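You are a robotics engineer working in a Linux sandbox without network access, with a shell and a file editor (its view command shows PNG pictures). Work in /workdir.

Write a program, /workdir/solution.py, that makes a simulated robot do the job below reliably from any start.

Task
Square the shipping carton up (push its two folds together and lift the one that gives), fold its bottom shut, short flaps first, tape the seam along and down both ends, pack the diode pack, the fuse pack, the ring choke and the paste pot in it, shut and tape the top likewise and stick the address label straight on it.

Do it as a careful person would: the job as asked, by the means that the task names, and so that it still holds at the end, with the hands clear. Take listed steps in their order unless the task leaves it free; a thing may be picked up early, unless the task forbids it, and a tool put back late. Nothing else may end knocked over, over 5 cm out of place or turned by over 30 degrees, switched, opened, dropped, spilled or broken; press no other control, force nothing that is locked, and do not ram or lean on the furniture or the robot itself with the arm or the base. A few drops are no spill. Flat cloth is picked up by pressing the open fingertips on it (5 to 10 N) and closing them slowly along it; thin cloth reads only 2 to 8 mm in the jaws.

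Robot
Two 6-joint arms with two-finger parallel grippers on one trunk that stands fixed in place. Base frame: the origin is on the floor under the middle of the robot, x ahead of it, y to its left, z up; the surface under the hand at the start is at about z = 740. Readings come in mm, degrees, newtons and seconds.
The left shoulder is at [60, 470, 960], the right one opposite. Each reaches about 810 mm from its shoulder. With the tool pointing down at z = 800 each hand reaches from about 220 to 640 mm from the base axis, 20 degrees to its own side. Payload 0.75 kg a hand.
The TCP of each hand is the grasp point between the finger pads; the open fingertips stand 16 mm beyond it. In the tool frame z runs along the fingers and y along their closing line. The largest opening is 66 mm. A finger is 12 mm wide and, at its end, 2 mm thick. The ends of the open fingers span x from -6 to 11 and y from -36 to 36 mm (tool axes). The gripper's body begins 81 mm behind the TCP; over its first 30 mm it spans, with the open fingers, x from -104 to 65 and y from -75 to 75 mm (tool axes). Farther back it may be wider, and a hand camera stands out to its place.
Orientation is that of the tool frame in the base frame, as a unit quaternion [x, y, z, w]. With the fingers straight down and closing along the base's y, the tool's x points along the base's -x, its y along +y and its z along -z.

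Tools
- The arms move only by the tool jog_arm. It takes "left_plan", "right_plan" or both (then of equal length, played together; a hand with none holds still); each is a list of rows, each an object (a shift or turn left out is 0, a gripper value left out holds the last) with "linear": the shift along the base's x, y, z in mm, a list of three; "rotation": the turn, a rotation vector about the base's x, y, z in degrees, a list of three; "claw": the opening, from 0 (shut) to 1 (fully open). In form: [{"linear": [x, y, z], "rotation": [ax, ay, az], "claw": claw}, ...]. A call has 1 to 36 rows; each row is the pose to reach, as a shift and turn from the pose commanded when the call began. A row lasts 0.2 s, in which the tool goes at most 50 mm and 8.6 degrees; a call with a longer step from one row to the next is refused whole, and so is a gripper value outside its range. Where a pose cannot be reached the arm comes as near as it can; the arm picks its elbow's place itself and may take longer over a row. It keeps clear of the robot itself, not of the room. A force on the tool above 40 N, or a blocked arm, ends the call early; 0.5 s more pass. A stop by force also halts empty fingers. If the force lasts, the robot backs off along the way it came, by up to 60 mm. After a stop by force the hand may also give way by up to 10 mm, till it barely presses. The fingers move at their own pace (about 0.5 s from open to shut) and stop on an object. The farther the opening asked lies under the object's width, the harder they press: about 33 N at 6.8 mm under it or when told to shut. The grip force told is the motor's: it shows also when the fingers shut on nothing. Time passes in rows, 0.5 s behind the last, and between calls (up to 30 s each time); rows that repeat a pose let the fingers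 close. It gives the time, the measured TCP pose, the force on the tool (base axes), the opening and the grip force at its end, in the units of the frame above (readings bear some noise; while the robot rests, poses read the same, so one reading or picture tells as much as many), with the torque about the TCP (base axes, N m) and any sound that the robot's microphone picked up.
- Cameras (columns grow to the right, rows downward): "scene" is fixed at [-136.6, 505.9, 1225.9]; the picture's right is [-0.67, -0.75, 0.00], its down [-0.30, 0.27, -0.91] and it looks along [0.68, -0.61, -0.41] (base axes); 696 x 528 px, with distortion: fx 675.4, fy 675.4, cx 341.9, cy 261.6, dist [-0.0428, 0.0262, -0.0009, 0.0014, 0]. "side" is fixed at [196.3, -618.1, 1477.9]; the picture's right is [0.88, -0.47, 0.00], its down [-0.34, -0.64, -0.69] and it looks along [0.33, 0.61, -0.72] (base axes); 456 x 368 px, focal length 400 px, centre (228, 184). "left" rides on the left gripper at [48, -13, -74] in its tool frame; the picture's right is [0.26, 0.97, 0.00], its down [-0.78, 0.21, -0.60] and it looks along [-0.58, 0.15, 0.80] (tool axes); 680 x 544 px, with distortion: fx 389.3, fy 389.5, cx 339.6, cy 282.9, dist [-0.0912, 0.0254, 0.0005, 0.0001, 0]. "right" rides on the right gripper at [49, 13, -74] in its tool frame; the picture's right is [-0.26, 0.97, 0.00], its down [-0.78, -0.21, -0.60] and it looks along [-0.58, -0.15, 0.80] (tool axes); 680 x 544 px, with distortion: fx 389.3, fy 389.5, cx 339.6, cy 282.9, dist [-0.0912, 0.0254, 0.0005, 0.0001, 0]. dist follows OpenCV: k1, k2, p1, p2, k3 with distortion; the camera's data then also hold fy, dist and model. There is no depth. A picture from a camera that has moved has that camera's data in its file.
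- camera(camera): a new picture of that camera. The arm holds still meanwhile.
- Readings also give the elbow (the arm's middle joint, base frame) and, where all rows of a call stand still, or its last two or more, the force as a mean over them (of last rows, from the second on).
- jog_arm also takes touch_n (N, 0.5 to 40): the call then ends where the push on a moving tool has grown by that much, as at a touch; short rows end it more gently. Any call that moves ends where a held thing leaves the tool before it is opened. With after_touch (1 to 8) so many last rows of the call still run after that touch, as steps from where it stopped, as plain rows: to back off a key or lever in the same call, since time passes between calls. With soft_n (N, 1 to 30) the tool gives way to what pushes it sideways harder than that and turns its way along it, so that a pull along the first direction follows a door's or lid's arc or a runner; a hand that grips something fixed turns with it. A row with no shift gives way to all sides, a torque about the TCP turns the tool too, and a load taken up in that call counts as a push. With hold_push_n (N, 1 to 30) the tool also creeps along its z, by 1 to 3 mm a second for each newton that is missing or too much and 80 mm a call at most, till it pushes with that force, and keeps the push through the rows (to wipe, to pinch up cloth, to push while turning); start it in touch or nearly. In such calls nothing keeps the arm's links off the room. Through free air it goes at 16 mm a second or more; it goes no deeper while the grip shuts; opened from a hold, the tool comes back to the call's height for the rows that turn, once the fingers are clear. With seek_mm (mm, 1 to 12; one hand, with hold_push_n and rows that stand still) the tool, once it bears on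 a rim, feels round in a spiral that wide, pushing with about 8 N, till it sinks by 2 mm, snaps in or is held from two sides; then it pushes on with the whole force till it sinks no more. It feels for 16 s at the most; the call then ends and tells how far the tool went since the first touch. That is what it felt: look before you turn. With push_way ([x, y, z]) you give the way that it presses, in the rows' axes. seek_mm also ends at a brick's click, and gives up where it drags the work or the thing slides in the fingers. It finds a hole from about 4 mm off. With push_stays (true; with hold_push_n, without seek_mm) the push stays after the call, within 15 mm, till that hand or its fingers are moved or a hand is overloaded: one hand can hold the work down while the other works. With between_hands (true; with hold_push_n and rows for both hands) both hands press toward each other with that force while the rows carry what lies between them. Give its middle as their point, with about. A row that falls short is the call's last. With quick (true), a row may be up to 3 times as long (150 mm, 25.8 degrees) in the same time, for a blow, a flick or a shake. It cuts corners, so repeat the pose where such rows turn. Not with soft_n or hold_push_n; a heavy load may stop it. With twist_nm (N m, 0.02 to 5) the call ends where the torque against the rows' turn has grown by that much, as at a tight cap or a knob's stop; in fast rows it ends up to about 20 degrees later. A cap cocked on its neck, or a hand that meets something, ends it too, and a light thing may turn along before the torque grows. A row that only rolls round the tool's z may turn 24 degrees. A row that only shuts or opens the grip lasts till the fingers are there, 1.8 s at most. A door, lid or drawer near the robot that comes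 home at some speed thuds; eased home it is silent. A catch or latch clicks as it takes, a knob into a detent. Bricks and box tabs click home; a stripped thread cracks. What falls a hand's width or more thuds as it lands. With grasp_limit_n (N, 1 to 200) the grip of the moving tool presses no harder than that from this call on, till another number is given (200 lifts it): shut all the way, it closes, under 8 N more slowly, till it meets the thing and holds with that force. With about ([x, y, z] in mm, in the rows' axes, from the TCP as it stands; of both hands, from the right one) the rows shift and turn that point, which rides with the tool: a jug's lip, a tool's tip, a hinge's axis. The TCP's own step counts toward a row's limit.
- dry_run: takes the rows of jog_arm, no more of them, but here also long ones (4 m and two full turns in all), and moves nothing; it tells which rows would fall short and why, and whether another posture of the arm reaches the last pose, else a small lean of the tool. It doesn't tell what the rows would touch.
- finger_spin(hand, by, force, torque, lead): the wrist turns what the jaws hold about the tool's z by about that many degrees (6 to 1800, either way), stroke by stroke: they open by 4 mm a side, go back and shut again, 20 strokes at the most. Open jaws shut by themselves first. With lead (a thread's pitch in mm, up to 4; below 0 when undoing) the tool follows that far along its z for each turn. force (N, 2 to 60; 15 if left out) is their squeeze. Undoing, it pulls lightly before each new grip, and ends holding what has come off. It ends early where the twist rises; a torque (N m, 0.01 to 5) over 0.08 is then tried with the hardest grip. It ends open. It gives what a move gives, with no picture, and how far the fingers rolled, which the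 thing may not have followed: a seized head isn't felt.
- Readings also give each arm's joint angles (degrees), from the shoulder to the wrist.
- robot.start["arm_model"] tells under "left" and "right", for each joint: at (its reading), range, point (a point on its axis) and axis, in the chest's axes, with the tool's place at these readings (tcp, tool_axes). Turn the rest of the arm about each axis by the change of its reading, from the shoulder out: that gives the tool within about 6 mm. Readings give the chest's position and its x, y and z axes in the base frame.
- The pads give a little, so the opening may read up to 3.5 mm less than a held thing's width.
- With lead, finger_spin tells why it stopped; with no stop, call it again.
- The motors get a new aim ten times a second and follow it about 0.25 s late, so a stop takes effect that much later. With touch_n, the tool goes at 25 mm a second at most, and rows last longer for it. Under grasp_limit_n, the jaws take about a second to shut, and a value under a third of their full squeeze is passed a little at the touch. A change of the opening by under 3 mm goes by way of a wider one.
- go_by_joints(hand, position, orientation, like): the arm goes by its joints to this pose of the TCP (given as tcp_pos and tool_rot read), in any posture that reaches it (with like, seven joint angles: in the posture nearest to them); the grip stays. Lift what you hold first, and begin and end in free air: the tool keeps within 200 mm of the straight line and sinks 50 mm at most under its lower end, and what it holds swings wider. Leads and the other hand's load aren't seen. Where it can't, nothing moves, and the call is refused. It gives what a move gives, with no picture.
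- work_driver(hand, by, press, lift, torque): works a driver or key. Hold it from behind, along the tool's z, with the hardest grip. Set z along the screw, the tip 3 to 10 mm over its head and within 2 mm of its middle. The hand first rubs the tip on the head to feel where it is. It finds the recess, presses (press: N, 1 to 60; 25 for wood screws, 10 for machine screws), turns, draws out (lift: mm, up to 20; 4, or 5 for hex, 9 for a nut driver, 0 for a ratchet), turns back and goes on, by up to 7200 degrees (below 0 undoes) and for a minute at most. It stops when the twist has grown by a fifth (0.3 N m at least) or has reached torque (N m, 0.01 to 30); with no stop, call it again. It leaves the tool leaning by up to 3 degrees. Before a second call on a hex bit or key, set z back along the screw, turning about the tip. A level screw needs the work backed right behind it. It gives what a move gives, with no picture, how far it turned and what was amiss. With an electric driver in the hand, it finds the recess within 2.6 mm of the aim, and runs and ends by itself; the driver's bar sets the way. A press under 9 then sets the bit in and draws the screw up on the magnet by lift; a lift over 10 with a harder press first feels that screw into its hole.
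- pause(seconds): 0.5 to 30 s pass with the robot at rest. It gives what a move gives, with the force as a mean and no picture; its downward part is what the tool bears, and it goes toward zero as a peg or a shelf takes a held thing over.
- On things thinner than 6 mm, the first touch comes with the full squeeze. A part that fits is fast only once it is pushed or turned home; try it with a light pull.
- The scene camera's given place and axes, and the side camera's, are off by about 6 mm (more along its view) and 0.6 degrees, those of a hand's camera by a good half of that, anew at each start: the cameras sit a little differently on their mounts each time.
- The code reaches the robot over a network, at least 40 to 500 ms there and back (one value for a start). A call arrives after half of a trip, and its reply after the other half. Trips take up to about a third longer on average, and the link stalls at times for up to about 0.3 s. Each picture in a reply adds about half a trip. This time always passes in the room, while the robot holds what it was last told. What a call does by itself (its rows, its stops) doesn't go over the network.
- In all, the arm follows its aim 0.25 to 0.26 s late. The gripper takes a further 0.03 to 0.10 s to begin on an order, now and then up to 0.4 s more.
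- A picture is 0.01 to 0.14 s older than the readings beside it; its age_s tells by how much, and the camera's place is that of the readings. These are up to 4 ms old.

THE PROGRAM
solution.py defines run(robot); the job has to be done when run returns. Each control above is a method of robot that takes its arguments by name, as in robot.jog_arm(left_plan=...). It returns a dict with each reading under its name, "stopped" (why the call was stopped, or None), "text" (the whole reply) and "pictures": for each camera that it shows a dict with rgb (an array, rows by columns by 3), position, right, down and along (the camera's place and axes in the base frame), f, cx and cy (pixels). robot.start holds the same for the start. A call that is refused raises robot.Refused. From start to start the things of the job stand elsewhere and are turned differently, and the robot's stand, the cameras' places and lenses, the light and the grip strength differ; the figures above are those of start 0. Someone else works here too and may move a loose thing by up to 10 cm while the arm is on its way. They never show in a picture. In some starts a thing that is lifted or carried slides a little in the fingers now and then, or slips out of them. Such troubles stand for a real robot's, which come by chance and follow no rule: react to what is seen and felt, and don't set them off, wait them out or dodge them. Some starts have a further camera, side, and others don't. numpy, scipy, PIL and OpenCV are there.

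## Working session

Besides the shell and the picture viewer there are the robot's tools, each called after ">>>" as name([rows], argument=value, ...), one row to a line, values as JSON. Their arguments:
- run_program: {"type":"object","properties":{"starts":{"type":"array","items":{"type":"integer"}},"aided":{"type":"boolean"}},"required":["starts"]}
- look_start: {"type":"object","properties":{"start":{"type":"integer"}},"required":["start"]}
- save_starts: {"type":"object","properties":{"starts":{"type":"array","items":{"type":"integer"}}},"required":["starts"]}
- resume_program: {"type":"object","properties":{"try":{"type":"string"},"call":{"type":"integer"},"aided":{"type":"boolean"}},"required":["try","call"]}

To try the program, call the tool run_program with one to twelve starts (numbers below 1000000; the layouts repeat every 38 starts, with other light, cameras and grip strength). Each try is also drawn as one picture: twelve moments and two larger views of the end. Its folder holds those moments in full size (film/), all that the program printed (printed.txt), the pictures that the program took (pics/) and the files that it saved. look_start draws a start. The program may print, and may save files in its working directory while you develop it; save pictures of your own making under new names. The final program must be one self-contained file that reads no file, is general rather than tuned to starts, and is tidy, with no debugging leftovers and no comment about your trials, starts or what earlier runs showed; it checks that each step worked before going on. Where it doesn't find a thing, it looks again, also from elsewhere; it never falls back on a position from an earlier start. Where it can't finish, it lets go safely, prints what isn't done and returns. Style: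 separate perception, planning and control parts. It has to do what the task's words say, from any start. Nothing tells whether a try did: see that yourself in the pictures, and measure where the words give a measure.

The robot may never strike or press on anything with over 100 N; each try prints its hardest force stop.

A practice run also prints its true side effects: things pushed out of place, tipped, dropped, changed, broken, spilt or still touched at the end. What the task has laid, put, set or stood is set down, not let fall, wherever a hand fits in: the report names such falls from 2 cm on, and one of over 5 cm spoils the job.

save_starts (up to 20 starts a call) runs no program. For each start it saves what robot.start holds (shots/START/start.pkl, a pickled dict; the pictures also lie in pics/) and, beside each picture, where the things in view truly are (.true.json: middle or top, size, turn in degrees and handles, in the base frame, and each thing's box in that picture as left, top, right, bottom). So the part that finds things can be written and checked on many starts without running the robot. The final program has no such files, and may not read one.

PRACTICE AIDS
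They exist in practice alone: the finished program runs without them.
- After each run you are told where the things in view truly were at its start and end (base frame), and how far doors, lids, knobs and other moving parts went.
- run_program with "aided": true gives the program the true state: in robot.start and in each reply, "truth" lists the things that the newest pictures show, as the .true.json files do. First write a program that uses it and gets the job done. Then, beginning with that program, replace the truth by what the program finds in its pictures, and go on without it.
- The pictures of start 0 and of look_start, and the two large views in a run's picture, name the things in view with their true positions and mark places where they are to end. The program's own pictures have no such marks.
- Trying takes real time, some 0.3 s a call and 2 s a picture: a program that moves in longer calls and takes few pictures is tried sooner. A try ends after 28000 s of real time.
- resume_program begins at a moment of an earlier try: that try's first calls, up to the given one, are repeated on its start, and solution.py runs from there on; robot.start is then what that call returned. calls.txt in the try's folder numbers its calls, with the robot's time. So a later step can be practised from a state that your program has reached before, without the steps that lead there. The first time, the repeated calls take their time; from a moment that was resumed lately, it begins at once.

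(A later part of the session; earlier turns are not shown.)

```bash
cd /workdir && cat prog/b_models.py; cat prog/d_planning.py
```

```text
from a_geometry import *


# ======================================================================================
# Models of the robot and the things. A block is a frame and its three half sizes.
# ======================================================================================

CORNERS = np.array(list(itertools.product((-1, 1), repeat=3)), float)
MOUNT = {'left': pose(axes_from((-0.5763, 0.1522, 0.803), np.array((0.2565, 0.9666, 0))), (48.4, -12.8, -73.9)),
         'right': pose(axes_from((-0.5763, -0.1522, 0.803), np.array((-0.2565, 0.9666, 0))), (48.4, 12.8, -73.9))}
NO_BALLS = np.zeros((0, 4))


def block(frame, low, high):
    low, high = np.asarray(low, float), np.asarray(high, float)
    return frame @ pose(None, (low + high) / 2), np.abs(high - low) / 2


def corners(solid):
    return apply(solid[0], CORNERS * solid[1])


def balls_in(low, high, radius):
    """Rows of x, y, z and radius that fill a box."""
    axes = [np.linspace(a + radius, b - radius, int(np.ceil((b - a - 2 * radius) / (1.25 * radius))) + 1)
            if b - a > 2 * radius else [(a + b) / 2] for a, b in zip(low, high)]
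    centres = np.stack(np.meshgrid(*axes), -1).reshape(-1, 3)
    return np.column_stack([centres, np.full(len(centres), radius)])


def moved_balls(frame, balls):
    return np.column_stack([apply(frame, balls[:, :3]), balls[:, 3]])


@functools.cache
def finger_balls(gap):
    slices = ((13, -3, 9, 4), (6, -4, 10, 6), (-2, -6, 11, 9), (-12, -9, 14, 13), (-25, -14, 18, 18),
              (-42, -18, 22, 22), (-64, -25, 29, 27))
    return np.vstack([balls_in((low, side * (gap + thick) / 2, z), (high, side * (gap + thick) / 2, z), max(thick / 2, 3))
                      for z, low, high, thick in slices for side in (-1, 1)])


@functools.cache
def body_balls(hand):
    camera = 13 * SIDE[hand]
    return np.vstack([balls_in((-24, -78, -97), (24, 78, -97), 17), balls_in((-5, 0, -215), (-5, 0, -100), 36),
                      balls_in((33, camera - 21, -86), (66, camera + 21, -86), 16),
                      balls_in((25, camera, -105), (55, camera, -105), 14),
                      balls_in((-108, -27, -117), (-35, 27, -117), 22)])


def arm_balls(hand, joints, tool_balls):
    """Centres and radii of the tool's balls, then of the forearm's, for a posture or a stack of them."""
    rotations, elbow, wrist = links(hand, joints)
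    tcp = wrist + WRIST_TO_TCP * rotations[5][..., 2]
    share = np.linspace(0, 1, 8)[:, None]
    forearm = elbow[..., None, :] * (1 - share) + wrist[..., None, :] * share
    tool = tcp[..., None, :] + tool_balls[:, :3] @ np.swapaxes(rotations[5], -1, -2)
    return np.concatenate([tool, forearm], -2), np.append(tool_balls[:, 3], (62, 55, 45, 40, 40, 40, 38, 40))


LENGTH, WIDTH, HEIGHT, FLAP, BOARD = 200.0, 140.0, 91.0, 70.0, 3.5
SHORT_HINGE, LONG_HINGE = 42.0, 45.5
OUTER = np.array([LENGTH + 2 * BOARD, WIDTH + 2 * BOARD, HEIGHT + 2 * BOARD]) / 2
UPRIGHT, SHUT, FLAT = (0, 0, 0, 0), (90, 90, 90, 90), 2.0
LYING = pose(rot_x(90), (0, 0, OUTER[1]))


@dataclass(frozen=True)
class Carton:
    """The frame lies in the middle of the squared carton, x along the seam, z toward the flaps in work.

    skew is the angle between the walls. up and down hold the flaps' angles from straight out,
    for the walls at +x, -x, +y and -y.
    """
    frame: np.ndarray
    skew: float = 90.0
    up: tuple = UPRIGHT
    down: tuple = UPRIGHT

    def walls(self):
        """For each wall: a frame on its inner face with x outward, its half length and its hinges' height."""
        slant = WIDTH * heading(self.skew)
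        base = np.array([0, -WIDTH / 2, 0])
        places = ((base + X * LENGTH / 2 + slant / 2, self.skew - 90), (base - X * LENGTH / 2 + slant / 2, self.skew + 90),
                  (base + slant, 90), (base, -90))
        return [(self.frame @ flat_pose(*middle, yaw), half, hinge) for (middle, yaw), half, hinge in
                zip(places, (WIDTH / 2, WIDTH / 2, LENGTH / 2, LENGTH / 2), (SHORT_HINGE,) * 2 + (LONG_HINGE,) * 2)]

    def blocks(self):
        return [(self.frame @ frame, half) for frame, half in carton_blocks(self.skew, self.up, self.down)]

    def boards(self):
        solids = []
        for (wall, half, hinge), up, down in zip(self.walls(), self.up, self.down):
            solids.append(block(wall, (0, -half, -hinge), (BOARD, half, hinge)))
            for end, angle in ((1, up), (-1, down)):
                flap = wall @ pose(rot_y(-end * angle), (0, 0, end * hinge))
                solids.append(block(flap, (0, 1.5 - half, 0), (BOARD, half - 1.5, end * FLAP)))
        return solids

    def flap(self, index, angle):
        """A frame on the hinge of an up flap at that angle: x out of its outer face, z toward its edge."""
        wall, _, hinge = self.walls()[index]
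        return wall @ pose(rot_y(-angle), (0, 0, hinge))

    def points(self):
        """Points spread over the boards."""
        spread = np.array([(0, y, z) for y in np.linspace(-1, 1, 7) for z in (-1, -0.33, 0.33, 1)])
        return np.vstack([apply(frame, spread * half) for frame, half in self.blocks()])

    @property
    def middle(self):
        return apply(self.frame, WIDTH / 2 * (heading(self.skew) - Y))

    @property
    def standing(self):
        return self.frame[2, 2] > 0.5

    @property
    def lying(self):
        return self.frame[2, 1] > 0.5

    @property
    def pinchable(self):
        return self.skew > 45 and self.frame[2, 2] > -0.5 and max(self.up[2:]) < 15

    @property
    def top(self):
        return self.frame[2, 3] + OUTER[2]

    @property
    def loose(self):
        """Whether the walls can still swing, with no flap folded between them."""
        return max(self.up + self.down) < 45

    def covers(self, point):
        return (np.abs(apply(inverse(self.frame), point)[:2]) < OUTER[:2]).all()

    def at(self, frame):
        return replace(self, frame=frame)

    def skewed(self, skew):
        """The same carton with its walls swung; one that lies keeps its lowest wall, any other its middle."""
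        carton = replace(self, skew=float(np.clip(skew, FLAT, 135)))
        return carton if self.lying else carton.at(shifted(self.frame, self.middle - carton.middle))

    def moved(self, shift, swing):
        """The same carton, turned about the vertical through its middle and shifted."""
        return self.at(pose(rot_z(swing), self.middle + shift) @ shifted(self.frame, -self.middle))

    def on(self, table):
        """The same carton, raised or lowered to rest on the table."""
        return self.at(shifted(self.frame, Z * (table - min(corners(solid)[:, 2].min() for solid in self.blocks()))))

    def footing(self):
        """For a carton that lies on its wall: a frame under that wall's middle, x toward the right fold, z up."""
        return self.frame @ inverse(LYING)


@functools.lru_cache(200)
def carton_blocks(skew, up, down):
    return Carton(WORLD, skew, up, down).boards()


def flat_carton(middle):
    return Carton(middle @ pose(None, (-WIDTH / 2, 0, 0)) @ LYING, FLAT)


# The tape gun's frame lies in its roller: x from the handle to the nose, z along the roller.
GUN_HALF = 29.0
GUN_WEIGHT, GUN_MIDDLE = 5.0, np.array([-110, 45, 0.0])
GUN_BLOCKS = (((-162, 4, -29), (-52, 114, 29)), ((-296, 20, -29), (-160, 44, 20)), ((-60, -14, -29), (14, 40, 35)))
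GUN_BALLS = np.vstack([balls_in((-296, 21, -14), (-160, 43, 14), 13), balls_in((-60, -12, -29), (12, 12, 40), 12),
                       balls_in((-50, 12, -29), (-8, 30, 29), 9),
                       [(-107 + 36 * cos(a), 59 + 36 * sin(a), z, 20) for a in range(0, 360, 30) for z in (-9, 9)]])
ROLLER = 12.5

FEEDER_SIZE = np.array([118, 120, 75.0])
LABEL_SIZE = np.array([114, 76.0])
TRAY_SIZE = np.array([210, 170, 12.0])
TRAY_FLOOR = 5.0
GOODS = {'diode pack': np.array([80, 45, 28.0]), 'fuse pack': np.array([60, 40, 30.0]),
         'ring choke': np.array([46, 46, 22.0]), 'paste pot': np.array([46, 46, 30.0])}
ROUND = ('ring choke', 'paste pot')


def standing(frame, size):
    """The block of a thing whose frame lies in the middle of its foot."""
    return block(frame, size * (-0.5, -0.5, 0), size * (0.5, 0.5, 1))


def load_balls(name, grip):
    """The balls, in the tool's frame, of a thing that is held at the pose grip in its own frame."""
    if name == 'label':
        return np.array([(0, 0, 30, 45.0), (0, -45, 50, 45)])
    size = GOODS.get(name)
    return moved_balls(inverse(grip), GUN_BALLS if size is None else balls_in(size * (-0.5, -0.5, 0), size * (0.5, 0.5, 1), 10))


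@dataclass
class Scene:
    """What is known of the room. Until a part of it is seen, a generous block stands for it."""
    table: float = 741.0
    edge: np.ndarray = field(default_factory=lambda: flat_pose(280, -475, 741, 0))
    card: list = field(default_factory=lambda: [block(WORLD, (630, -600, 740), (900, 500, 1020))])
    carton: Carton = None
    gun: np.ndarray = None
    feeder: np.ndarray = None
    label: np.ndarray = None
    tray: np.ndarray = None
    goods: dict = field(default_factory=dict)

    def solids(self):
        found = {'table': [block(self.edge, (0, -600, -100), (900, 1500, 0))], 'card': self.card,
                 'stand': [block(WORLD, (-300, -700, 600), (170, 700, 835))]
                 + [block(pose(None, place), (-55, -55, -130), (55, 55, 25)) for place in SHOULDER.values()]}
        if self.carton is not None:
            found['carton'] = self.carton.blocks()
        if self.gun is not None:
            found['gun'] = [block(self.gun, *extent) for extent in GUN_BLOCKS]
        if self.feeder is not None:
            found['feeder'] = [standing(self.feeder, FEEDER_SIZE)]
        if self.label is not None:
            found['label'] = [standing(self.label, np.append(LABEL_SIZE, 2))]
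        if self.tray is not None:
            found['tray'] = [standing(self.tray, TRAY_SIZE)]
        found.update({name: [standing(frame, GOODS[name])] for name, frame in self.goods.items()})
        if self.feeder is None or self.carton is None:
            found['unseen'] = [block(WORLD, (240, -800, 740), (900, 500, self.table + 90))]
        return found

    def floor_at(self, point):
        on_tray = (np.abs(apply(inverse(self.tray), point)[:2]) < TRAY_SIZE[:2] / 2).all()
        return self.table + TRAY_FLOOR * on_tray

    def take(self, name):
        """The thing is in a hand now."""
        if name in GOODS:
            self.goods.pop(name, None)
        else:
            setattr(self, name, None)

    def lose(self, name, frame):
        """The thing has left the hand at that frame, and lies about there."""
        below = flat_pose(*frame[:2, 3], self.floor_at(frame[:3, 3]) + GUN_HALF * (name == 'gun'), atan2(-frame[0, 1], frame[1, 1]))
        if name in GOODS:
            self.goods[name] = below
        else:
            setattr(self, name, below)

    def only(self, *names):
        return [solid for name in names for solid in self.solids()[name]]

    def blocks(self, *spared):
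        return [solid for name, solids in self.solids().items() if name not in spared for solid in solids]
from b_models import *


# ======================================================================================
# Planning: clearances, free ways, and the choice among ways to hold the hand
# ======================================================================================

JOINT_WEIGHT = np.array([1.5, 1.5, 1.2, 0.5, 0.6, 0.3])
AMPLE = 20.0           # a margin beyond which one way is as safe as another
STANDOFF = 45.0
FREE_ELBOW, LOADED_ELBOW = 48.0, 62.0    # a straighter arm reads its own weight as an overload


def block_gaps(centres, radii, blocks):
    """For each posture the least distance between its balls and the blocks."""
    least = np.full(centres.shape[:-2], np.inf)
    if centres.size == 0:
        return least
    cloud = centres.reshape(-1, 3)
    low, high = cloud.min(0) - 120, cloud.max(0) + 120
    for frame, half in blocks:
        reach = np.abs(frame[:3, :3]) @ half
        if (frame[:3, 3] - reach < high).all() and (frame[:3, 3] + reach > low).all():
            beyond = np.abs((centres - frame[:3, 3]) @ frame[:3, :3]) - half
            outside = np.maximum(beyond, 0)
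            distance = np.sqrt(np.einsum('...i,...i', outside, outside))
            least = np.minimum(least, (np.where(distance > 0, distance, -5) - radii).min(-1))
    return least


def ball_gaps(centres, radii, others, other_radii):
    """For each posture the least distance between its balls and some other balls."""
    square = (centres ** 2).sum(-1)[..., None] + (others ** 2).sum(-1) - 2 * centres @ others.T
    return ((np.sqrt(np.maximum(square, 0)) - other_radii).min(-1) - radii).min(-1)


def joint_margin(joints, elbow=FREE_ELBOW):
    """How far each posture keeps from the joints' ends, the wrist's singularity and a straight elbow."""
    low = JOINT_LOW + (0, 0, elbow - 12, 0, 6, 0)
    return np.nan_to_num(np.minimum(joints - low, JOINT_HIGH - joints).min(-1) - 5, nan=-99)


@dataclass
class Reach:
    """What a hand has to keep clear of along a row of poses.

    The whole hand clears the blocks; only its body clears those of near, which holds a list of
    blocks for each pose; other holds the other arm's balls for each pose.
    """
    hand: str
    blocks: list
    near: list = None
    gap: float = 0
    load: np.ndarray = field(default_factory=lambda: NO_BALLS)
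    elbow: float = FREE_ELBOW
    other: list = None

    def margins(self, ways, steps=None):
        """The least margin, in mm or degrees, of each of several equally long rows of tool poses."""
        joints = postures(self.hand, np.array(ways))
        margin = joint_margin(joints, self.elbow).min(-1)
        margin[np.nan_to_num(np.abs(np.diff(joints, axis=1))).max((1, 2), initial=0) > 150] = -99
        chosen = np.flatnonzero(margin > -10)
        front = np.vstack([finger_balls(round(self.gap)), self.load])
        for column, step in enumerate(steps or range(joints.shape[1])):
            centres, radii = arm_balls(self.hand, joints[chosen, column], np.vstack([front, body_balls(self.hand)]))
            gaps = block_gaps(centres, radii, self.blocks)
            if self.near:
                gaps = np.minimum(gaps, block_gaps(centres[:, len(front):], radii[len(front):], self.near[step]))
            if self.other:
                gaps = np.minimum(gaps, ball_gaps(centres, radii, *self.other[step]))
            margin[chosen] = np.minimum(margin[chosen], gaps)
            chosen = chosen[margin[chosen] > -10]
        return margin

    def best(self, tool, samples, options, standoff=0):
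        """Of the options, each a cost and a value, the one whose poses tool(value, *sample) leave most margin.

        The hand comes in and leaves along its fingers by standoff. Returns the margin less the
        cost, and the function tool with that value filled in.
        """
        steps = [0, *range(len(samples)), len(samples) - 1]
        backs = np.zeros((len(steps), 1))
        backs[[0, -1]] = standoff
        kept = slice(None) if standoff else slice(1, -1)
        best, options = (-np.inf, -np.inf, None), sorted(options, key=lambda option: option[0])
        for first in range(0, len(options), 24):
            costs, values = zip(*options[first:first + 24])
            if AMPLE - costs[0] <= best[0]:
                break
            ways = np.array([[tool(value, *sample) for sample in samples] for value in values])[:, steps]
            ways[..., :3, 3] -= backs * ways[..., :3, 2]
            margins = self.margins(ways[:, kept], steps[kept])
            scores = np.where(margins < 0, margins - 10, np.maximum(np.minimum(margins, AMPLE) - costs, margins / 10))
            pick = int(np.argmax(scores + margins / 100))
            best = max(best, (scores[pick], margins[pick], values[pick]), key=lambda found: found[:2])
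        return best[0], functools.partial(tool, best[2])


def free_way(hand, start, goal, tool_balls, blocks, other, rng, berth=20.0):
    """Postures to pass through from start to goal; the berth shrinks only where an end lies closer."""
    def gaps(joints):
        centres, radii = arm_balls(hand, joints, tool_balls)
        return np.minimum(block_gaps(centres, radii, blocks), ball_gaps(centres, radii, *other))

    def span(difference):
        return np.linalg.norm(difference * JOINT_WEIGHT, axis=-1)

    ends = np.array([start, goal])
    end_gaps = gaps(ends)

    def clear(a, b):
        joints = np.linspace(a, b, int(span(b - a) / 2) + 2)[1:]
        needed = np.minimum(berth, (end_gaps - 1 + 1.5 * span(joints[:, None] - ends)).min(1))
        return gaps(joints) > needed

    def grow(tree, toward):
        """Extends the tree; tells whether it grew and whether it got there."""
        nearest = int(np.argmin(span(np.array([node for node, _ in tree]) - toward)))
        node = tree[nearest][0]
        free = clear(node, toward)
        count = len(free) if free.all() else int(np.argmin(free)) - 1
        if count > 0:
            tree.append((node + (toward - node) * count / len(free), nearest))
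        return count > 0, count == len(free)

    def to_root(tree):
        index, nodes = len(tree) - 1, []
        while index is not None:
            node, index = tree[index]
            nodes.append(node)
        return nodes

    def shortened(way):
        for _ in range(40):
            along = np.append(0, np.cumsum(span(np.diff(way, axis=0))))
            cut = np.sort(rng.uniform(-0.15, 1.15, 2).clip(0, 1)) * along[-1]
            a, b = np.array([np.interp(cut, along, joint) for joint in way.T]).T
            if ((along > cut[0]) & (along < cut[1])).any() and clear(a, b).all():
                way = np.vstack([way[along < cut[0]], a, b, way[along > cut[1]]])
        return way

    if clear(start, goal).all():
        return ends
    trees = ([(start, None)], [(goal, None)])
    low = np.maximum(ends.min(0) - (25, 55, 10, 50, 50, 50), np.minimum(JOINT_LOW + (10, 10, 50, 10, 16, 10), ends.min(0)))
    high = np.minimum(ends.max(0) + (25, 10, 45, 50, 50, 50), np.maximum(JOINT_HIGH - 10, ends.max(0)))
    for attempt in range(300):
        first, second = trees[attempt % 2], trees[1 - attempt % 2]
        nearby = (first[rng.integers(len(first))][0] + rng.normal(0, 9, 6) / JOINT_WEIGHT).clip(low, high)
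        if grow(first, nearby if attempt % 6 > 3 else low + rng.random(6) * (high - low))[0] and grow(second, first[-1][0])[1]:
            return shortened(np.array(to_root(trees[0])[::-1] + to_root(trees[1])[1:]))
    if berth > 6:
        return free_way(hand, start, goal, tool_balls, blocks, other, rng, berth / 2)
    raise Trouble(f'no free way for the {hand} arm')


def joint_rows(hand, way):
    """The way cut into postures that lie one row apart."""
    rows = []
    for a, b in zip(way, way[1:]):
        for count in itertools.count(max(int(np.abs(b - a).max() / 10), 1)):
            part = np.linspace(a, b, count + 1)
            tools = [forward(hand, joints) for joints in part]
            if (np.max([apart(p, q) for p, q in zip(tools, tools[1:])], axis=0) < (30, 6.5)).all():
                break
        rows += list(part[1:])
    return rows
```

```bash
cd /workdir; cat prog/c_perception.py
```

```text
from b_models import *


# ======================================================================================
# Perception: the hand cameras' pictures, their calibration, and models fitted to colours
# ======================================================================================

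FOCAL, CENTRE, PICTURE = 365.0, np.array([340.0, 283.0]), (680, 544)


class View:
    """A hand camera's picture, freed of distortion, with the pixels that the arms may hide."""

    def __init__(self, hand, picture, readings, frame, arms):
        self.hand, self.readings, self.frame = hand, readings, frame
        lens = np.array([[picture['f'], 0, picture['cx']], [0, picture.get('fy', picture['f']), picture['cy']], [0, 0, 1]])
        ideal = np.array([[FOCAL, 0, CENTRE[0]], [0, FOCAL, CENTRE[1]], [0, 0, 1]])
        maps = cv2.initUndistortRectifyMap(lens, np.array(picture.get('dist', np.zeros(5)), float), None, ideal, PICTURE, cv2.CV_32FC1)
        self.rgb = cv2.remap(picture['rgb'], *maps, cv2.INTER_LINEAR, borderMode=cv2.BORDER_REPLICATE)
        hidden = 1 - cv2.remap(np.ones(picture['rgb'].shape[:2], np.uint8), *maps, cv2.INTER_NEAREST)
        local = apply(inverse(frame), arms[:, :3])
        for centre, radius in zip(local, arms[:, 3]):
            if centre[2] > radius + 25 and np.abs(centre[:2]).max() < 2 * centre[2]:
                pixel = CENTRE + FOCAL * centre[:2] / centre[2]
                size = FOCAL * (radius + 6) * np.linalg.norm(centre) / centre[2] ** 2
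                cv2.circle(hidden, tuple(pixel.astype(int)), int(size), 2, -1)
        dark = cv2.dilate((cv2.blur(self.rgb, (3, 3)).max(-1) < 75).astype(np.uint8), np.ones((5, 5), np.uint8))
        self.seen = (hidden == 0) | ((hidden == 2) & (dark == 0))
        red, green, blue = cv2.split(np.log(cv2.GaussianBlur(self.rgb, (0, 0), 0.7).astype(np.float32) + 4))
        self.tints, self.light = np.dstack([red - green, blue - green]), green

    def balance(self, table_tint):
        """From here on colours and brightness are told against the bench mat's."""
        self.tints -= table_tint
        mat = self.seen & (self.like((0, 0), 0.08) > 0.5)
        self.light -= np.percentile(self.light[mat], 60) if mat.sum() > 2000 else 5.0
        return self

    def like(self, tint, radius):
        """For each pixel, from 0 to 1, whether it has that tint."""
        distance = np.hypot(self.tints[..., 0] - tint[0], self.tints[..., 1] - tint[1])
        return np.clip(0.5 + 2 * (1 - distance / radius), 0, 1)

    def above(self, light):
        return np.clip(0.5 + (self.light - light) / 0.2, 0, 1)

    def project(self, points):
        local = (np.asarray(points, float) - self.frame[:3, 3]) @ self.frame[:3, :3]
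        return CENTRE + FOCAL * local[..., :2] / np.maximum(local[..., 2:], 20)

    def rays(self, pixels):
        flat = (np.asarray(pixels, float) - CENTRE) / FOCAL
        rays = np.concatenate([flat, np.ones(flat.shape[:-1] + (1,))], -1) @ self.frame[:3, :3].T
        return rays / np.linalg.norm(rays, axis=-1, keepdims=True)


def find_tracks(views):
    """Spots that several pictures show. For each sighting: the spot's number, the view's, and the pixel."""
    sift, matcher = cv2.SIFT_create(1200, contrastThreshold=0.025, enable_precise_upscale=True), cv2.BFMatcher()
    pixels, looks = [], []
    for view in views:
        mask = cv2.erode(view.seen.astype(np.uint8), np.ones((15, 15), np.uint8))
        spots, described = sift.detectAndCompute(cv2.cvtColor(view.rgb, cv2.COLOR_RGB2GRAY), mask)
        pixels.append(np.array([spot.pt for spot in spots]).reshape(-1, 2))
        looks.append(np.sqrt(described / described.sum(1, keepdims=True)) if len(spots) > 10 else None)
    starts = np.cumsum([0] + [len(found) for found in pixels])
    pairs = []
    for a, b in itertools.combinations([k for k, look in enumerate(looks) if look is not None], 2):
        matches = np.array([(best.queryIdx, best.trainIdx) for best, second in matcher.knnMatch(looks[a], looks[b], 2)
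                            if best.distance < 0.78 * second.distance], int).reshape(-1, 2)
        normal = np.cross(views[a].rays(pixels[a][matches[:, 0]]), unit(views[b].frame[:3, 3] - views[a].frame[:3, 3]))
        matches = matches[np.abs((normal * views[b].rays(pixels[b][matches[:, 1]])).sum(1)) < sin(14)]
        if len(matches) >= 12:
            _, agree = cv2.findEssentialMat(pixels[a][matches[:, 0]], pixels[b][matches[:, 1]], FOCAL, tuple(CENTRE),
                                            cv2.USAC_ACCURATE, 0.999, 1.2)
            if agree is not None and agree.sum() >= 11:
                pairs.append(matches[agree[:, 0] > 0] + starts[[a, b]])
    if not pairs:
        raise Trouble('the pictures share no features')
    pairs = np.vstack(pairs)
    _, spot = connected_components(coo_matrix((np.ones(len(pairs)), pairs.T), (starts[-1],) * 2), directed=False)
    owner = np.repeat(np.arange(len(views)), np.diff(starts))
    single = np.unique(np.column_stack([spot, owner]), axis=0, return_index=True)[1]
    kept = single[np.bincount(spot[single])[spot[single]] >= 3]
    return np.unique(spot[kept], return_inverse=True)[1], owner[kept], np.vstack(pixels)[kept]


def calibrate(views):
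    """Adjusts each arm's joint offsets and camera mount until all the pictures agree.

    Returns offsets and mount by hand, the spots that were found, and the error left in the angles.
    """
    spot, owner, pixels = find_tracks(views)
    count = spot.max() + 1
    prior = np.tile((0.5, 0.5, 0.5, 3, 3, 3, 0.35, 0.35, 0.35, 2.5, 2.5, 2.5), 2) ** -2.0
    values = np.zeros((2, 12))

    def summed(terms):
        total = np.zeros((count,) + terms.shape[1:])
        np.add.at(total, spot, terms)
        return total

    def result():
        return {hand: (row[:6].copy(), MOUNT[hand] @ pose(from_rotvec(row[6:9]), row[9:])) for hand, row in zip(HANDS, values)}

    rays = np.array([views[k].rays(pixel) for k, pixel in zip(owner, pixels)])
    across = np.eye(3) - rays[:, :, None] * rays[:, None, :]
    origins = np.array([view.frame[:3, 3] for view in views])[owner] + 400 * rays
    across += 0.002 * np.eye(3)
    points = np.linalg.solve(summed(across), summed(across @ origins[..., None]))[..., 0]
    for width in (40, 25, 16, 10, 6, 4, 3, 2, 1.5, 1, 1, 0.8, 0.8, 0.8):
        errors, by_point, by_value = np.zeros((len(spot), 2)), np.zeros((len(spot), 2, 3)), np.zeros((len(spot), 2, 24))
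        for k, view in enumerate(views):
            offsets, mount = result()[view.hand]
            view.frame = forward(view.hand, view.readings + offsets) @ mount
            mine, rotation = owner == k, view.frame[:3, :3]
            seen = points[spot[mine]]
            errors[mine] = pixels[mine] - view.project(seen)
            local = apply(inverse(view.frame), seen)
            depth = np.maximum(local[:, 2], 50)[:, None, None]
            by_point[mine] = FOCAL / depth * (rotation.T[:2] - local[:, :2, None] / depth * rotation[:, 2])
            pivots, axes, _ = joint_axes(view.hand, view.readings + offsets)
            pivots, axes = np.vstack([pivots] + [view.frame[:3, 3]] * 3), np.vstack([axes, rotation.T])
            motion = np.concatenate([np.radians(np.cross(axes, seen[:, None] - pivots)),
                                     np.broadcast_to(rotation.T, (len(seen), 3, 3))], 1)
            first = 12 * HANDS.index(view.hand)
            by_value[mine, :, first:first + 12] = -by_point[mine] @ motion.transpose(0, 2, 1)
        misses = np.linalg.norm(errors, axis=1)
        weights = (1 / (width * (1 + (misses / width) ** 2)) ** 2)[:, None, None]
        point_rows, value_rows = (np.swapaxes(by * weights, 1, 2) for by in (by_point, by_value))
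        loose = np.linalg.inv(summed(point_rows @ by_point) + 1e-6 * np.eye(3))
        coupling, pull = summed(value_rows @ by_point), summed(point_rows @ errors[..., None])
        normal = (value_rows @ by_value).sum(0) - (coupling @ loose @ coupling.transpose(0, 2, 1)).sum(0) + np.diag(prior)
        step = np.linalg.solve(normal, (value_rows @ errors[..., None]).sum(0)[:, 0]
                               - (coupling @ loose @ pull).sum(0)[:, 0] - prior * values.ravel())
        values += step.reshape(2, 12)
        points += (loose @ (pull - coupling.transpose(0, 2, 1) @ step[:, None]))[..., 0].clip(-60, 60)
    doubt = np.sqrt(np.diag(np.linalg.inv(normal))).reshape(2, 12)[:, :6].max()
    return result(), points[summed(1.0 * (misses < 1.2)) >= 3], doubt if np.mean(misses < 1.2) > 0.6 else np.inf


def table_tint(views):
    tints = np.vstack([view.tints[view.seen & (view.light > 4)][::11] for view in views])
    greenness = -tints[:, 0] - 0.3 * tints[:, 1]
    return np.median(tints[(greenness > np.percentile(greenness, 92) - 0.08)], axis=0)


def find_card(spots, table):
    """A block for the leaning instruction card, from the spots that lie in its plane."""
    spots = spots[(spots[:, 2] > table + 25) & (np.abs(spots[:, 0] - 760) < 200)]
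    rng = np.random.default_rng(0)
    trials = [(a, unit(np.cross(b - a, c - a) + 1e-9)) for a, b, c in rng.choice(spots, (300, 3))]
    members = [np.abs((spots - point) @ normal) < 3 for point, normal in trials if 0.3 < abs(normal[2]) < 0.7]
    printed = spots[max(members, key=np.sum)]
    normal = np.linalg.svd(printed - printed.mean(0), full_matrices=False)[2][2]
    frame = pose(axes_from(normal * np.sign(normal[2]), Z), printed.mean(0))
    across = np.percentile(apply(inverse(frame), printed)[:, 1], (0.5, 99.5))
    foot = (table - frame[2, 3]) / frame[2, 0]
    spare = max((420 - np.ptp(across)) / 2, 0) + 15
    return [block(frame, (foot - 20, across[0] - spare, -40), (foot + 305, across[1] + spare, 0))]


# Each colour function tells for each pixel whether it speaks for the thing (1) or against it (-1).
BOARD_TINT, TAPE_TINT, RED_TINT, GREY_TINT = (0.39, -0.27), (0.62, -0.74), (1.2, -0.03), (0.16, 0.1)


def board_colour(view):
    unsure = np.maximum(view.like(TAPE_TINT, 0.35), view.like(RED_TINT, 0.5))
    return np.minimum(2 * view.like(BOARD_TINT, 0.23) - 1 + unsure, 1) * view.above(-1.6)


def red_colour(view):
    return 2 * view.like(RED_TINT, 0.6) * view.above(-2.2) - 1


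def paper(view):
    return view.like((0.2, 0.05), 0.13) * view.above(0.12)


def label_colour(view):
    return 2 * cv2.morphologyEx(paper(view), cv2.MORPH_CLOSE, np.ones((7, 7), np.uint8)) - 1


def dark_colour(view):
    return view.like(GREY_TINT, 0.11) * (1 - view.above(-0.3)) - view.like((0, 0), 0.09)


def bench_colour(view):
    unsure = np.maximum.reduce([view.like(BOARD_TINT, 0.15), view.like(TAPE_TINT, 0.35), view.like(RED_TINT, 0.6)])
    return 2 * view.like((0, 0), 0.1) * view.above(-1) - 1 + unsure


def tape_colour(view):
    return 2 * view.like(TAPE_TINT, 0.3) - 1


def pack_colour(tint):
    def colour(view):
        own = view.like(tint, 0.62) * view.above(-2.2)
        close = cv2.dilate(cv2.erode(own, np.ones((3, 3), np.uint8)), np.ones((45, 45), np.uint8))
        printed = np.maximum(own, paper(view) * close)
        return 2 * cv2.morphologyEx(printed, cv2.MORPH_CLOSE, np.ones((7, 7), np.uint8)) - 1
    return colour


def choke_colour(view):
    wire = view.like((0.62, -1.15), 0.55) * view.above(-2)
    return 2 * cv2.morphologyEx(wire, cv2.MORPH_CLOSE, np.ones((7, 7), np.uint8)) - 1


def pot_colour(view):
    return 2 * view.like(GREY_TINT, 0.1) * view.above(-0.55) - 1


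def disc(centre, radius, heights):
    return np.array([(centre[0] + radius * cos(a), centre[1] + radius * sin(a), z) for a in range(0, 360, 20) for z in heights])


def brick(low, high):
    return corners(block(WORLD, low, high))


@dataclass
class Looks:
    """How a rigid thing shows: its colour, convex parts in its frame, and the height of its outline."""
    colour: object
    parts: list
    height: float
    period: int = 360
    good_fit: float = 0.5

    @property
    def centre(self):
        return np.append(np.mean([part[:, :2].mean(0) for part in self.parts], axis=0), 0)

    def centred(self):
        return replace(self, parts=[part - self.centre for part in self.parts])


def pack_looks(name, tint):
    return Looks(pack_colour(tint), [corners(standing(WORLD, GOODS[name]))], GOODS[name][2] * 0.7, 180)


LOOKS = {'diode pack': pack_looks('diode pack', (-0.6, 0.75)), 'fuse pack': pack_looks('fuse pack', (1.15, -0.85)),
         'ring choke': Looks(choke_colour, [np.vstack([disc((0, 0), 23, (6, 16)), disc((0, 0), 18, (0, 22))])], 14, 10),
         'paste pot': Looks(pot_colour, [disc((0, 0), 23, (8, 30))], 25, 10),
         'label': Looks(label_colour, [corners(standing(WORLD, np.append(LABEL_SIZE, 0.3)))], 0, 180),
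         'tray': Looks(dark_colour, [corners(standing(WORLD, TRAY_SIZE))], 8, 180),
         'gun': Looks(red_colour, [disc((-107, 59), 36.7, (23.5,)), brick((-296, 22, -14), (-167, 42, 13))], 15),
         'flat carton': Looks(board_colour, [corners(solid) for solid in flat_carton(WORLD).blocks()], 6, 180)}


def cover(view, parts):
    """A window of the picture and the mask, in it, of the convex parts."""
    outlines = [view.project(part) for part in parts]
    spread = np.vstack(outlines)
    low = np.clip(spread.min(0) - 12, 0, np.subtract(PICTURE, 1)).astype(int)
    high = np.clip(spread.max(0) + 12, low + 1, PICTURE).astype(int)
    mask = np.zeros((high - low)[::-1], np.uint8)
    for outline in outlines:
        cv2.fillConvexPoly(mask, cv2.convexHull(((outline - low) * 8).astype(np.int32)), 1, cv2.LINE_8, 3)
    return np.s_[low[1]:high[1], low[0]:high[0]], mask


def fit(views, colour, shape, steps, rounds=6):
    """The values, sought from zero on, at which the parts shape(values) cover the colour best.

    Also returns how well they do: the agreement just inside and outside the outline, from -1 to 1.
    """
    maps = [(colour(view) * view.seen).astype(np.float32) for view in views]

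    def score(values):
        parts = shape(values)
        covers = [cover(view, parts) for view in views]
        return sum(cv2.mean(votes[window], mask)[0] * cv2.countNonZero(mask) for votes, (window, mask) in zip(maps, covers))

    values, steps = np.zeros(len(steps)), np.array(steps, float)
    best = score(values)
    for _ in range(rounds):
        for _ in range(8):
            start = values
            for step in np.diag(steps)[steps > 0]:
                for trial in (values + step, values - step):
                    if (found := score(trial)) > best:
                        values, best = trial, found
                        break
            if values is start:
                break
            if (found := score(2 * values - start)) > best:
                values, best = 2 * values - start, found
        steps /= 2
    inside, outside = [], []
    for view, votes in zip(views, maps):
        window, mask = cover(view, shape(values))
        rim, seen = np.ones((11, 11), np.uint8), view.seen[window]
        inside.append(votes[window][seen & (mask > cv2.erode(mask, rim))])
        outside.append(votes[window][seen & (mask < cv2.dilate(mask, rim))])
    inside, outside = np.concatenate(inside), np.concatenate(outside)
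    return values, (inside.mean() - outside.mean()) / 2 if min(len(inside), len(outside)) > 250 else -1.0


def nudged(frame, values):
    """The frame shifted along x and y, turned about the vertical, and raised."""
    return pose(rot_z(values[2]) @ frame[:3, :3], frame[:3, 3] + (values[0], values[1], values[3] if len(values) > 3 else 0))


def search(views, looks, near, reach, swing):
    """The likeliest place within reach and swing of the frame near, from a map as seen from above."""
    cell, size = 4.0, max(np.abs(np.vstack(looks.parts)[:, :2]).max() * 1.42, 30) + 16
    half, border = int(size / cell), int((reach + size) / cell) + 1
    grid = np.arange(-border, border + 1) * cell
    plane = near[:3, 3] + np.dstack([*np.meshgrid(grid, grid), np.full((len(grid),) * 2, looks.height)])
    votes = counts = 0
    for view in views:
        pixels = view.project(plane).astype(np.float32)
        votes = votes + cv2.remap((looks.colour(view) * view.seen).astype(np.float32), pixels, None, cv2.INTER_LINEAR)
        counts = counts + cv2.remap(view.seen.astype(np.float32), pixels, None, cv2.INTER_LINEAR)
    above = (votes / (counts + 0.3)).astype(np.float32)
    found = []
    for turned in np.arange(-min(swing, looks.period / 2), min(swing, looks.period / 2 - 1) + 1, 10):
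        mask = np.zeros((2 * half + 1,) * 2, np.uint8)
        for part in looks.parts:
            outline = (part @ (rot_z(turned) @ near[:3, :3]).T)[:, :2] / cell + half
            cv2.fillConvexPoly(mask, cv2.convexHull(outline.round().astype(np.int32)), 1)
        rim = cv2.dilate(mask, np.ones((7, 7), np.uint8)) - mask
        match = cv2.matchTemplate(above, (mask / mask.sum() - 0.7 * rim / rim.sum()).astype(np.float32), cv2.TM_CCORR)
        _, best, _, corner = cv2.minMaxLoc(match)
        found.append((best, *(np.array(corner) + half - border) * cell, turned))
    return nudged(near, max(found)[1:])


def locate(views, name, near, reach=130, swing=180, rise=0):
    """The frame of a rigid thing and how well it fits; with rise its height is measured too."""
    if not views:
        return near, -1.0
    looks, centre = LOOKS[name].centred(), pose(None, LOOKS[name].centre)
    start = search(views, looks, near @ centre, reach, swing) if reach else near @ centre
    values, quality = fit(views, looks.colour, lambda v: [apply(nudged(start, v), part) for part in looks.parts],
                          (6, 6, 4 * (looks.period > 10), rise), 5)
    return nudged(start, values) @ inverse(centre), quality


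def giving_way(views, middle):
    """The flat carton's frame with x toward the fold that gives: the slots of its upper side lie nearer the other."""
    def light(along):
        slot = [(along, side * across, 11) for side in (-1, 1) for across in range(55, 111, 2)]
        lines = [np.concatenate([seen_values(view, view.light, apply(middle, np.add(slot, shift * X))) for view in views])
                 for shift in range(-6, 7)]
        return min(line.mean() if len(line) > 10 else np.nan for line in lines)
    return middle @ flat_pose(0, 0, 0, 180) if light(30) < light(-30) - 0.25 else middle


def locate_carton(views, carton, flaps=()):
    """The carton as the views show it, and how well it fits; the named up flaps are measured too."""
    def changed(start, values):
        return replace(start, frame=nudged(start.frame, values[:3]),
                       up=tuple(np.clip(start.up + values[4:], -60, 92).tolist())).skewed(start.skew + values[3])

    def fitted(start, steps, rounds):
        values, quality = fit(views, board_colour, lambda v: [corners(solid) for solid in changed(start, v).blocks()], steps, rounds)
        return changed(start, values), quality

    rough, _ = fitted(carton, (32, 32, 8, 0, 0, 0, 0, 0), 3)
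    return fitted(rough, (4, 4, 2, 8 * carton.loose, *(16 * (k in flaps) for k in range(4))), 5)


def shows_bench(view, edge):
    """For each pixel whether the front part of the bench lies behind it."""
    rays = view.rays(np.dstack(np.meshgrid(*map(np.arange, PICTURE)))) @ edge[:3, :3]
    camera = apply(inverse(edge), view.frame[:3, 3])
    inward = camera[0] + camera[2] * rays[..., 0] / np.maximum(-rays[..., 2], 1e-6)
    return (inward > 5) & (inward < 430)


def disagreement(view, carton, edge):
    """The share of the carton's image that shows something else, or cardboard that reaches out of it on the bench."""
    window, part = cover(view, [corners(solid) for solid in carton.blocks()])
    mask, margin = np.zeros(PICTURE[::-1], np.uint8), np.ones((25, 25), np.uint8)
    mask[window] = part
    votes = board_colour(view) * view.seen
    _, patches = cv2.connectedComponents(cv2.morphologyEx((votes > 0.5).astype(np.uint8), cv2.MORPH_OPEN, margin[:11, :11]))
    own = np.isin(patches, patches[(mask > 0) & (patches > 0)]) & shows_bench(view, edge)
    wrong = ((votes < -0.5) & (cv2.erode(mask, margin) > 0)) | (own & (cv2.dilate(mask, margin) == 0))
    return wrong.sum() / (((mask > 0) & view.seen).sum() + 30000)


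def find_edge(views, table):
    """A frame on the bench's near edge, with x pointing inward."""
    ends = np.array([(280, -650, table), (280, 250, table)])

    def parts(values):
        edge = ends + np.outer((values[0] + values[1], values[0] - values[1]), X)
        return [np.array([point + depth * X for point in pair for depth in (0, 330 - point[0])])
                for pair in itertools.pairwise(np.linspace(*edge, 7))]

    values, _ = fit(views, bench_colour, parts, (16, 8), 4)
    return flat_pose(280 + values[0], -200, table, atan2(values[1], 450))


def seen_values(view, image, points):
    """The image's values at those of the points that the view sees."""
    pixels = view.project(points).round().astype(int)
    columns, rows = pixels[((pixels >= 0) & (pixels < PICTURE)).all(1)].T
    return image[rows, columns][view.seen[rows, columns]]


def share_of(views, colour, points):
    """In what share of the points, as far as the views see them, the colour shows."""
    votes = np.concatenate([seen_values(view, colour(view), points) for view in views])
    return np.mean(votes > 0) if len(votes) > len(points) / 4 else np.nan
```

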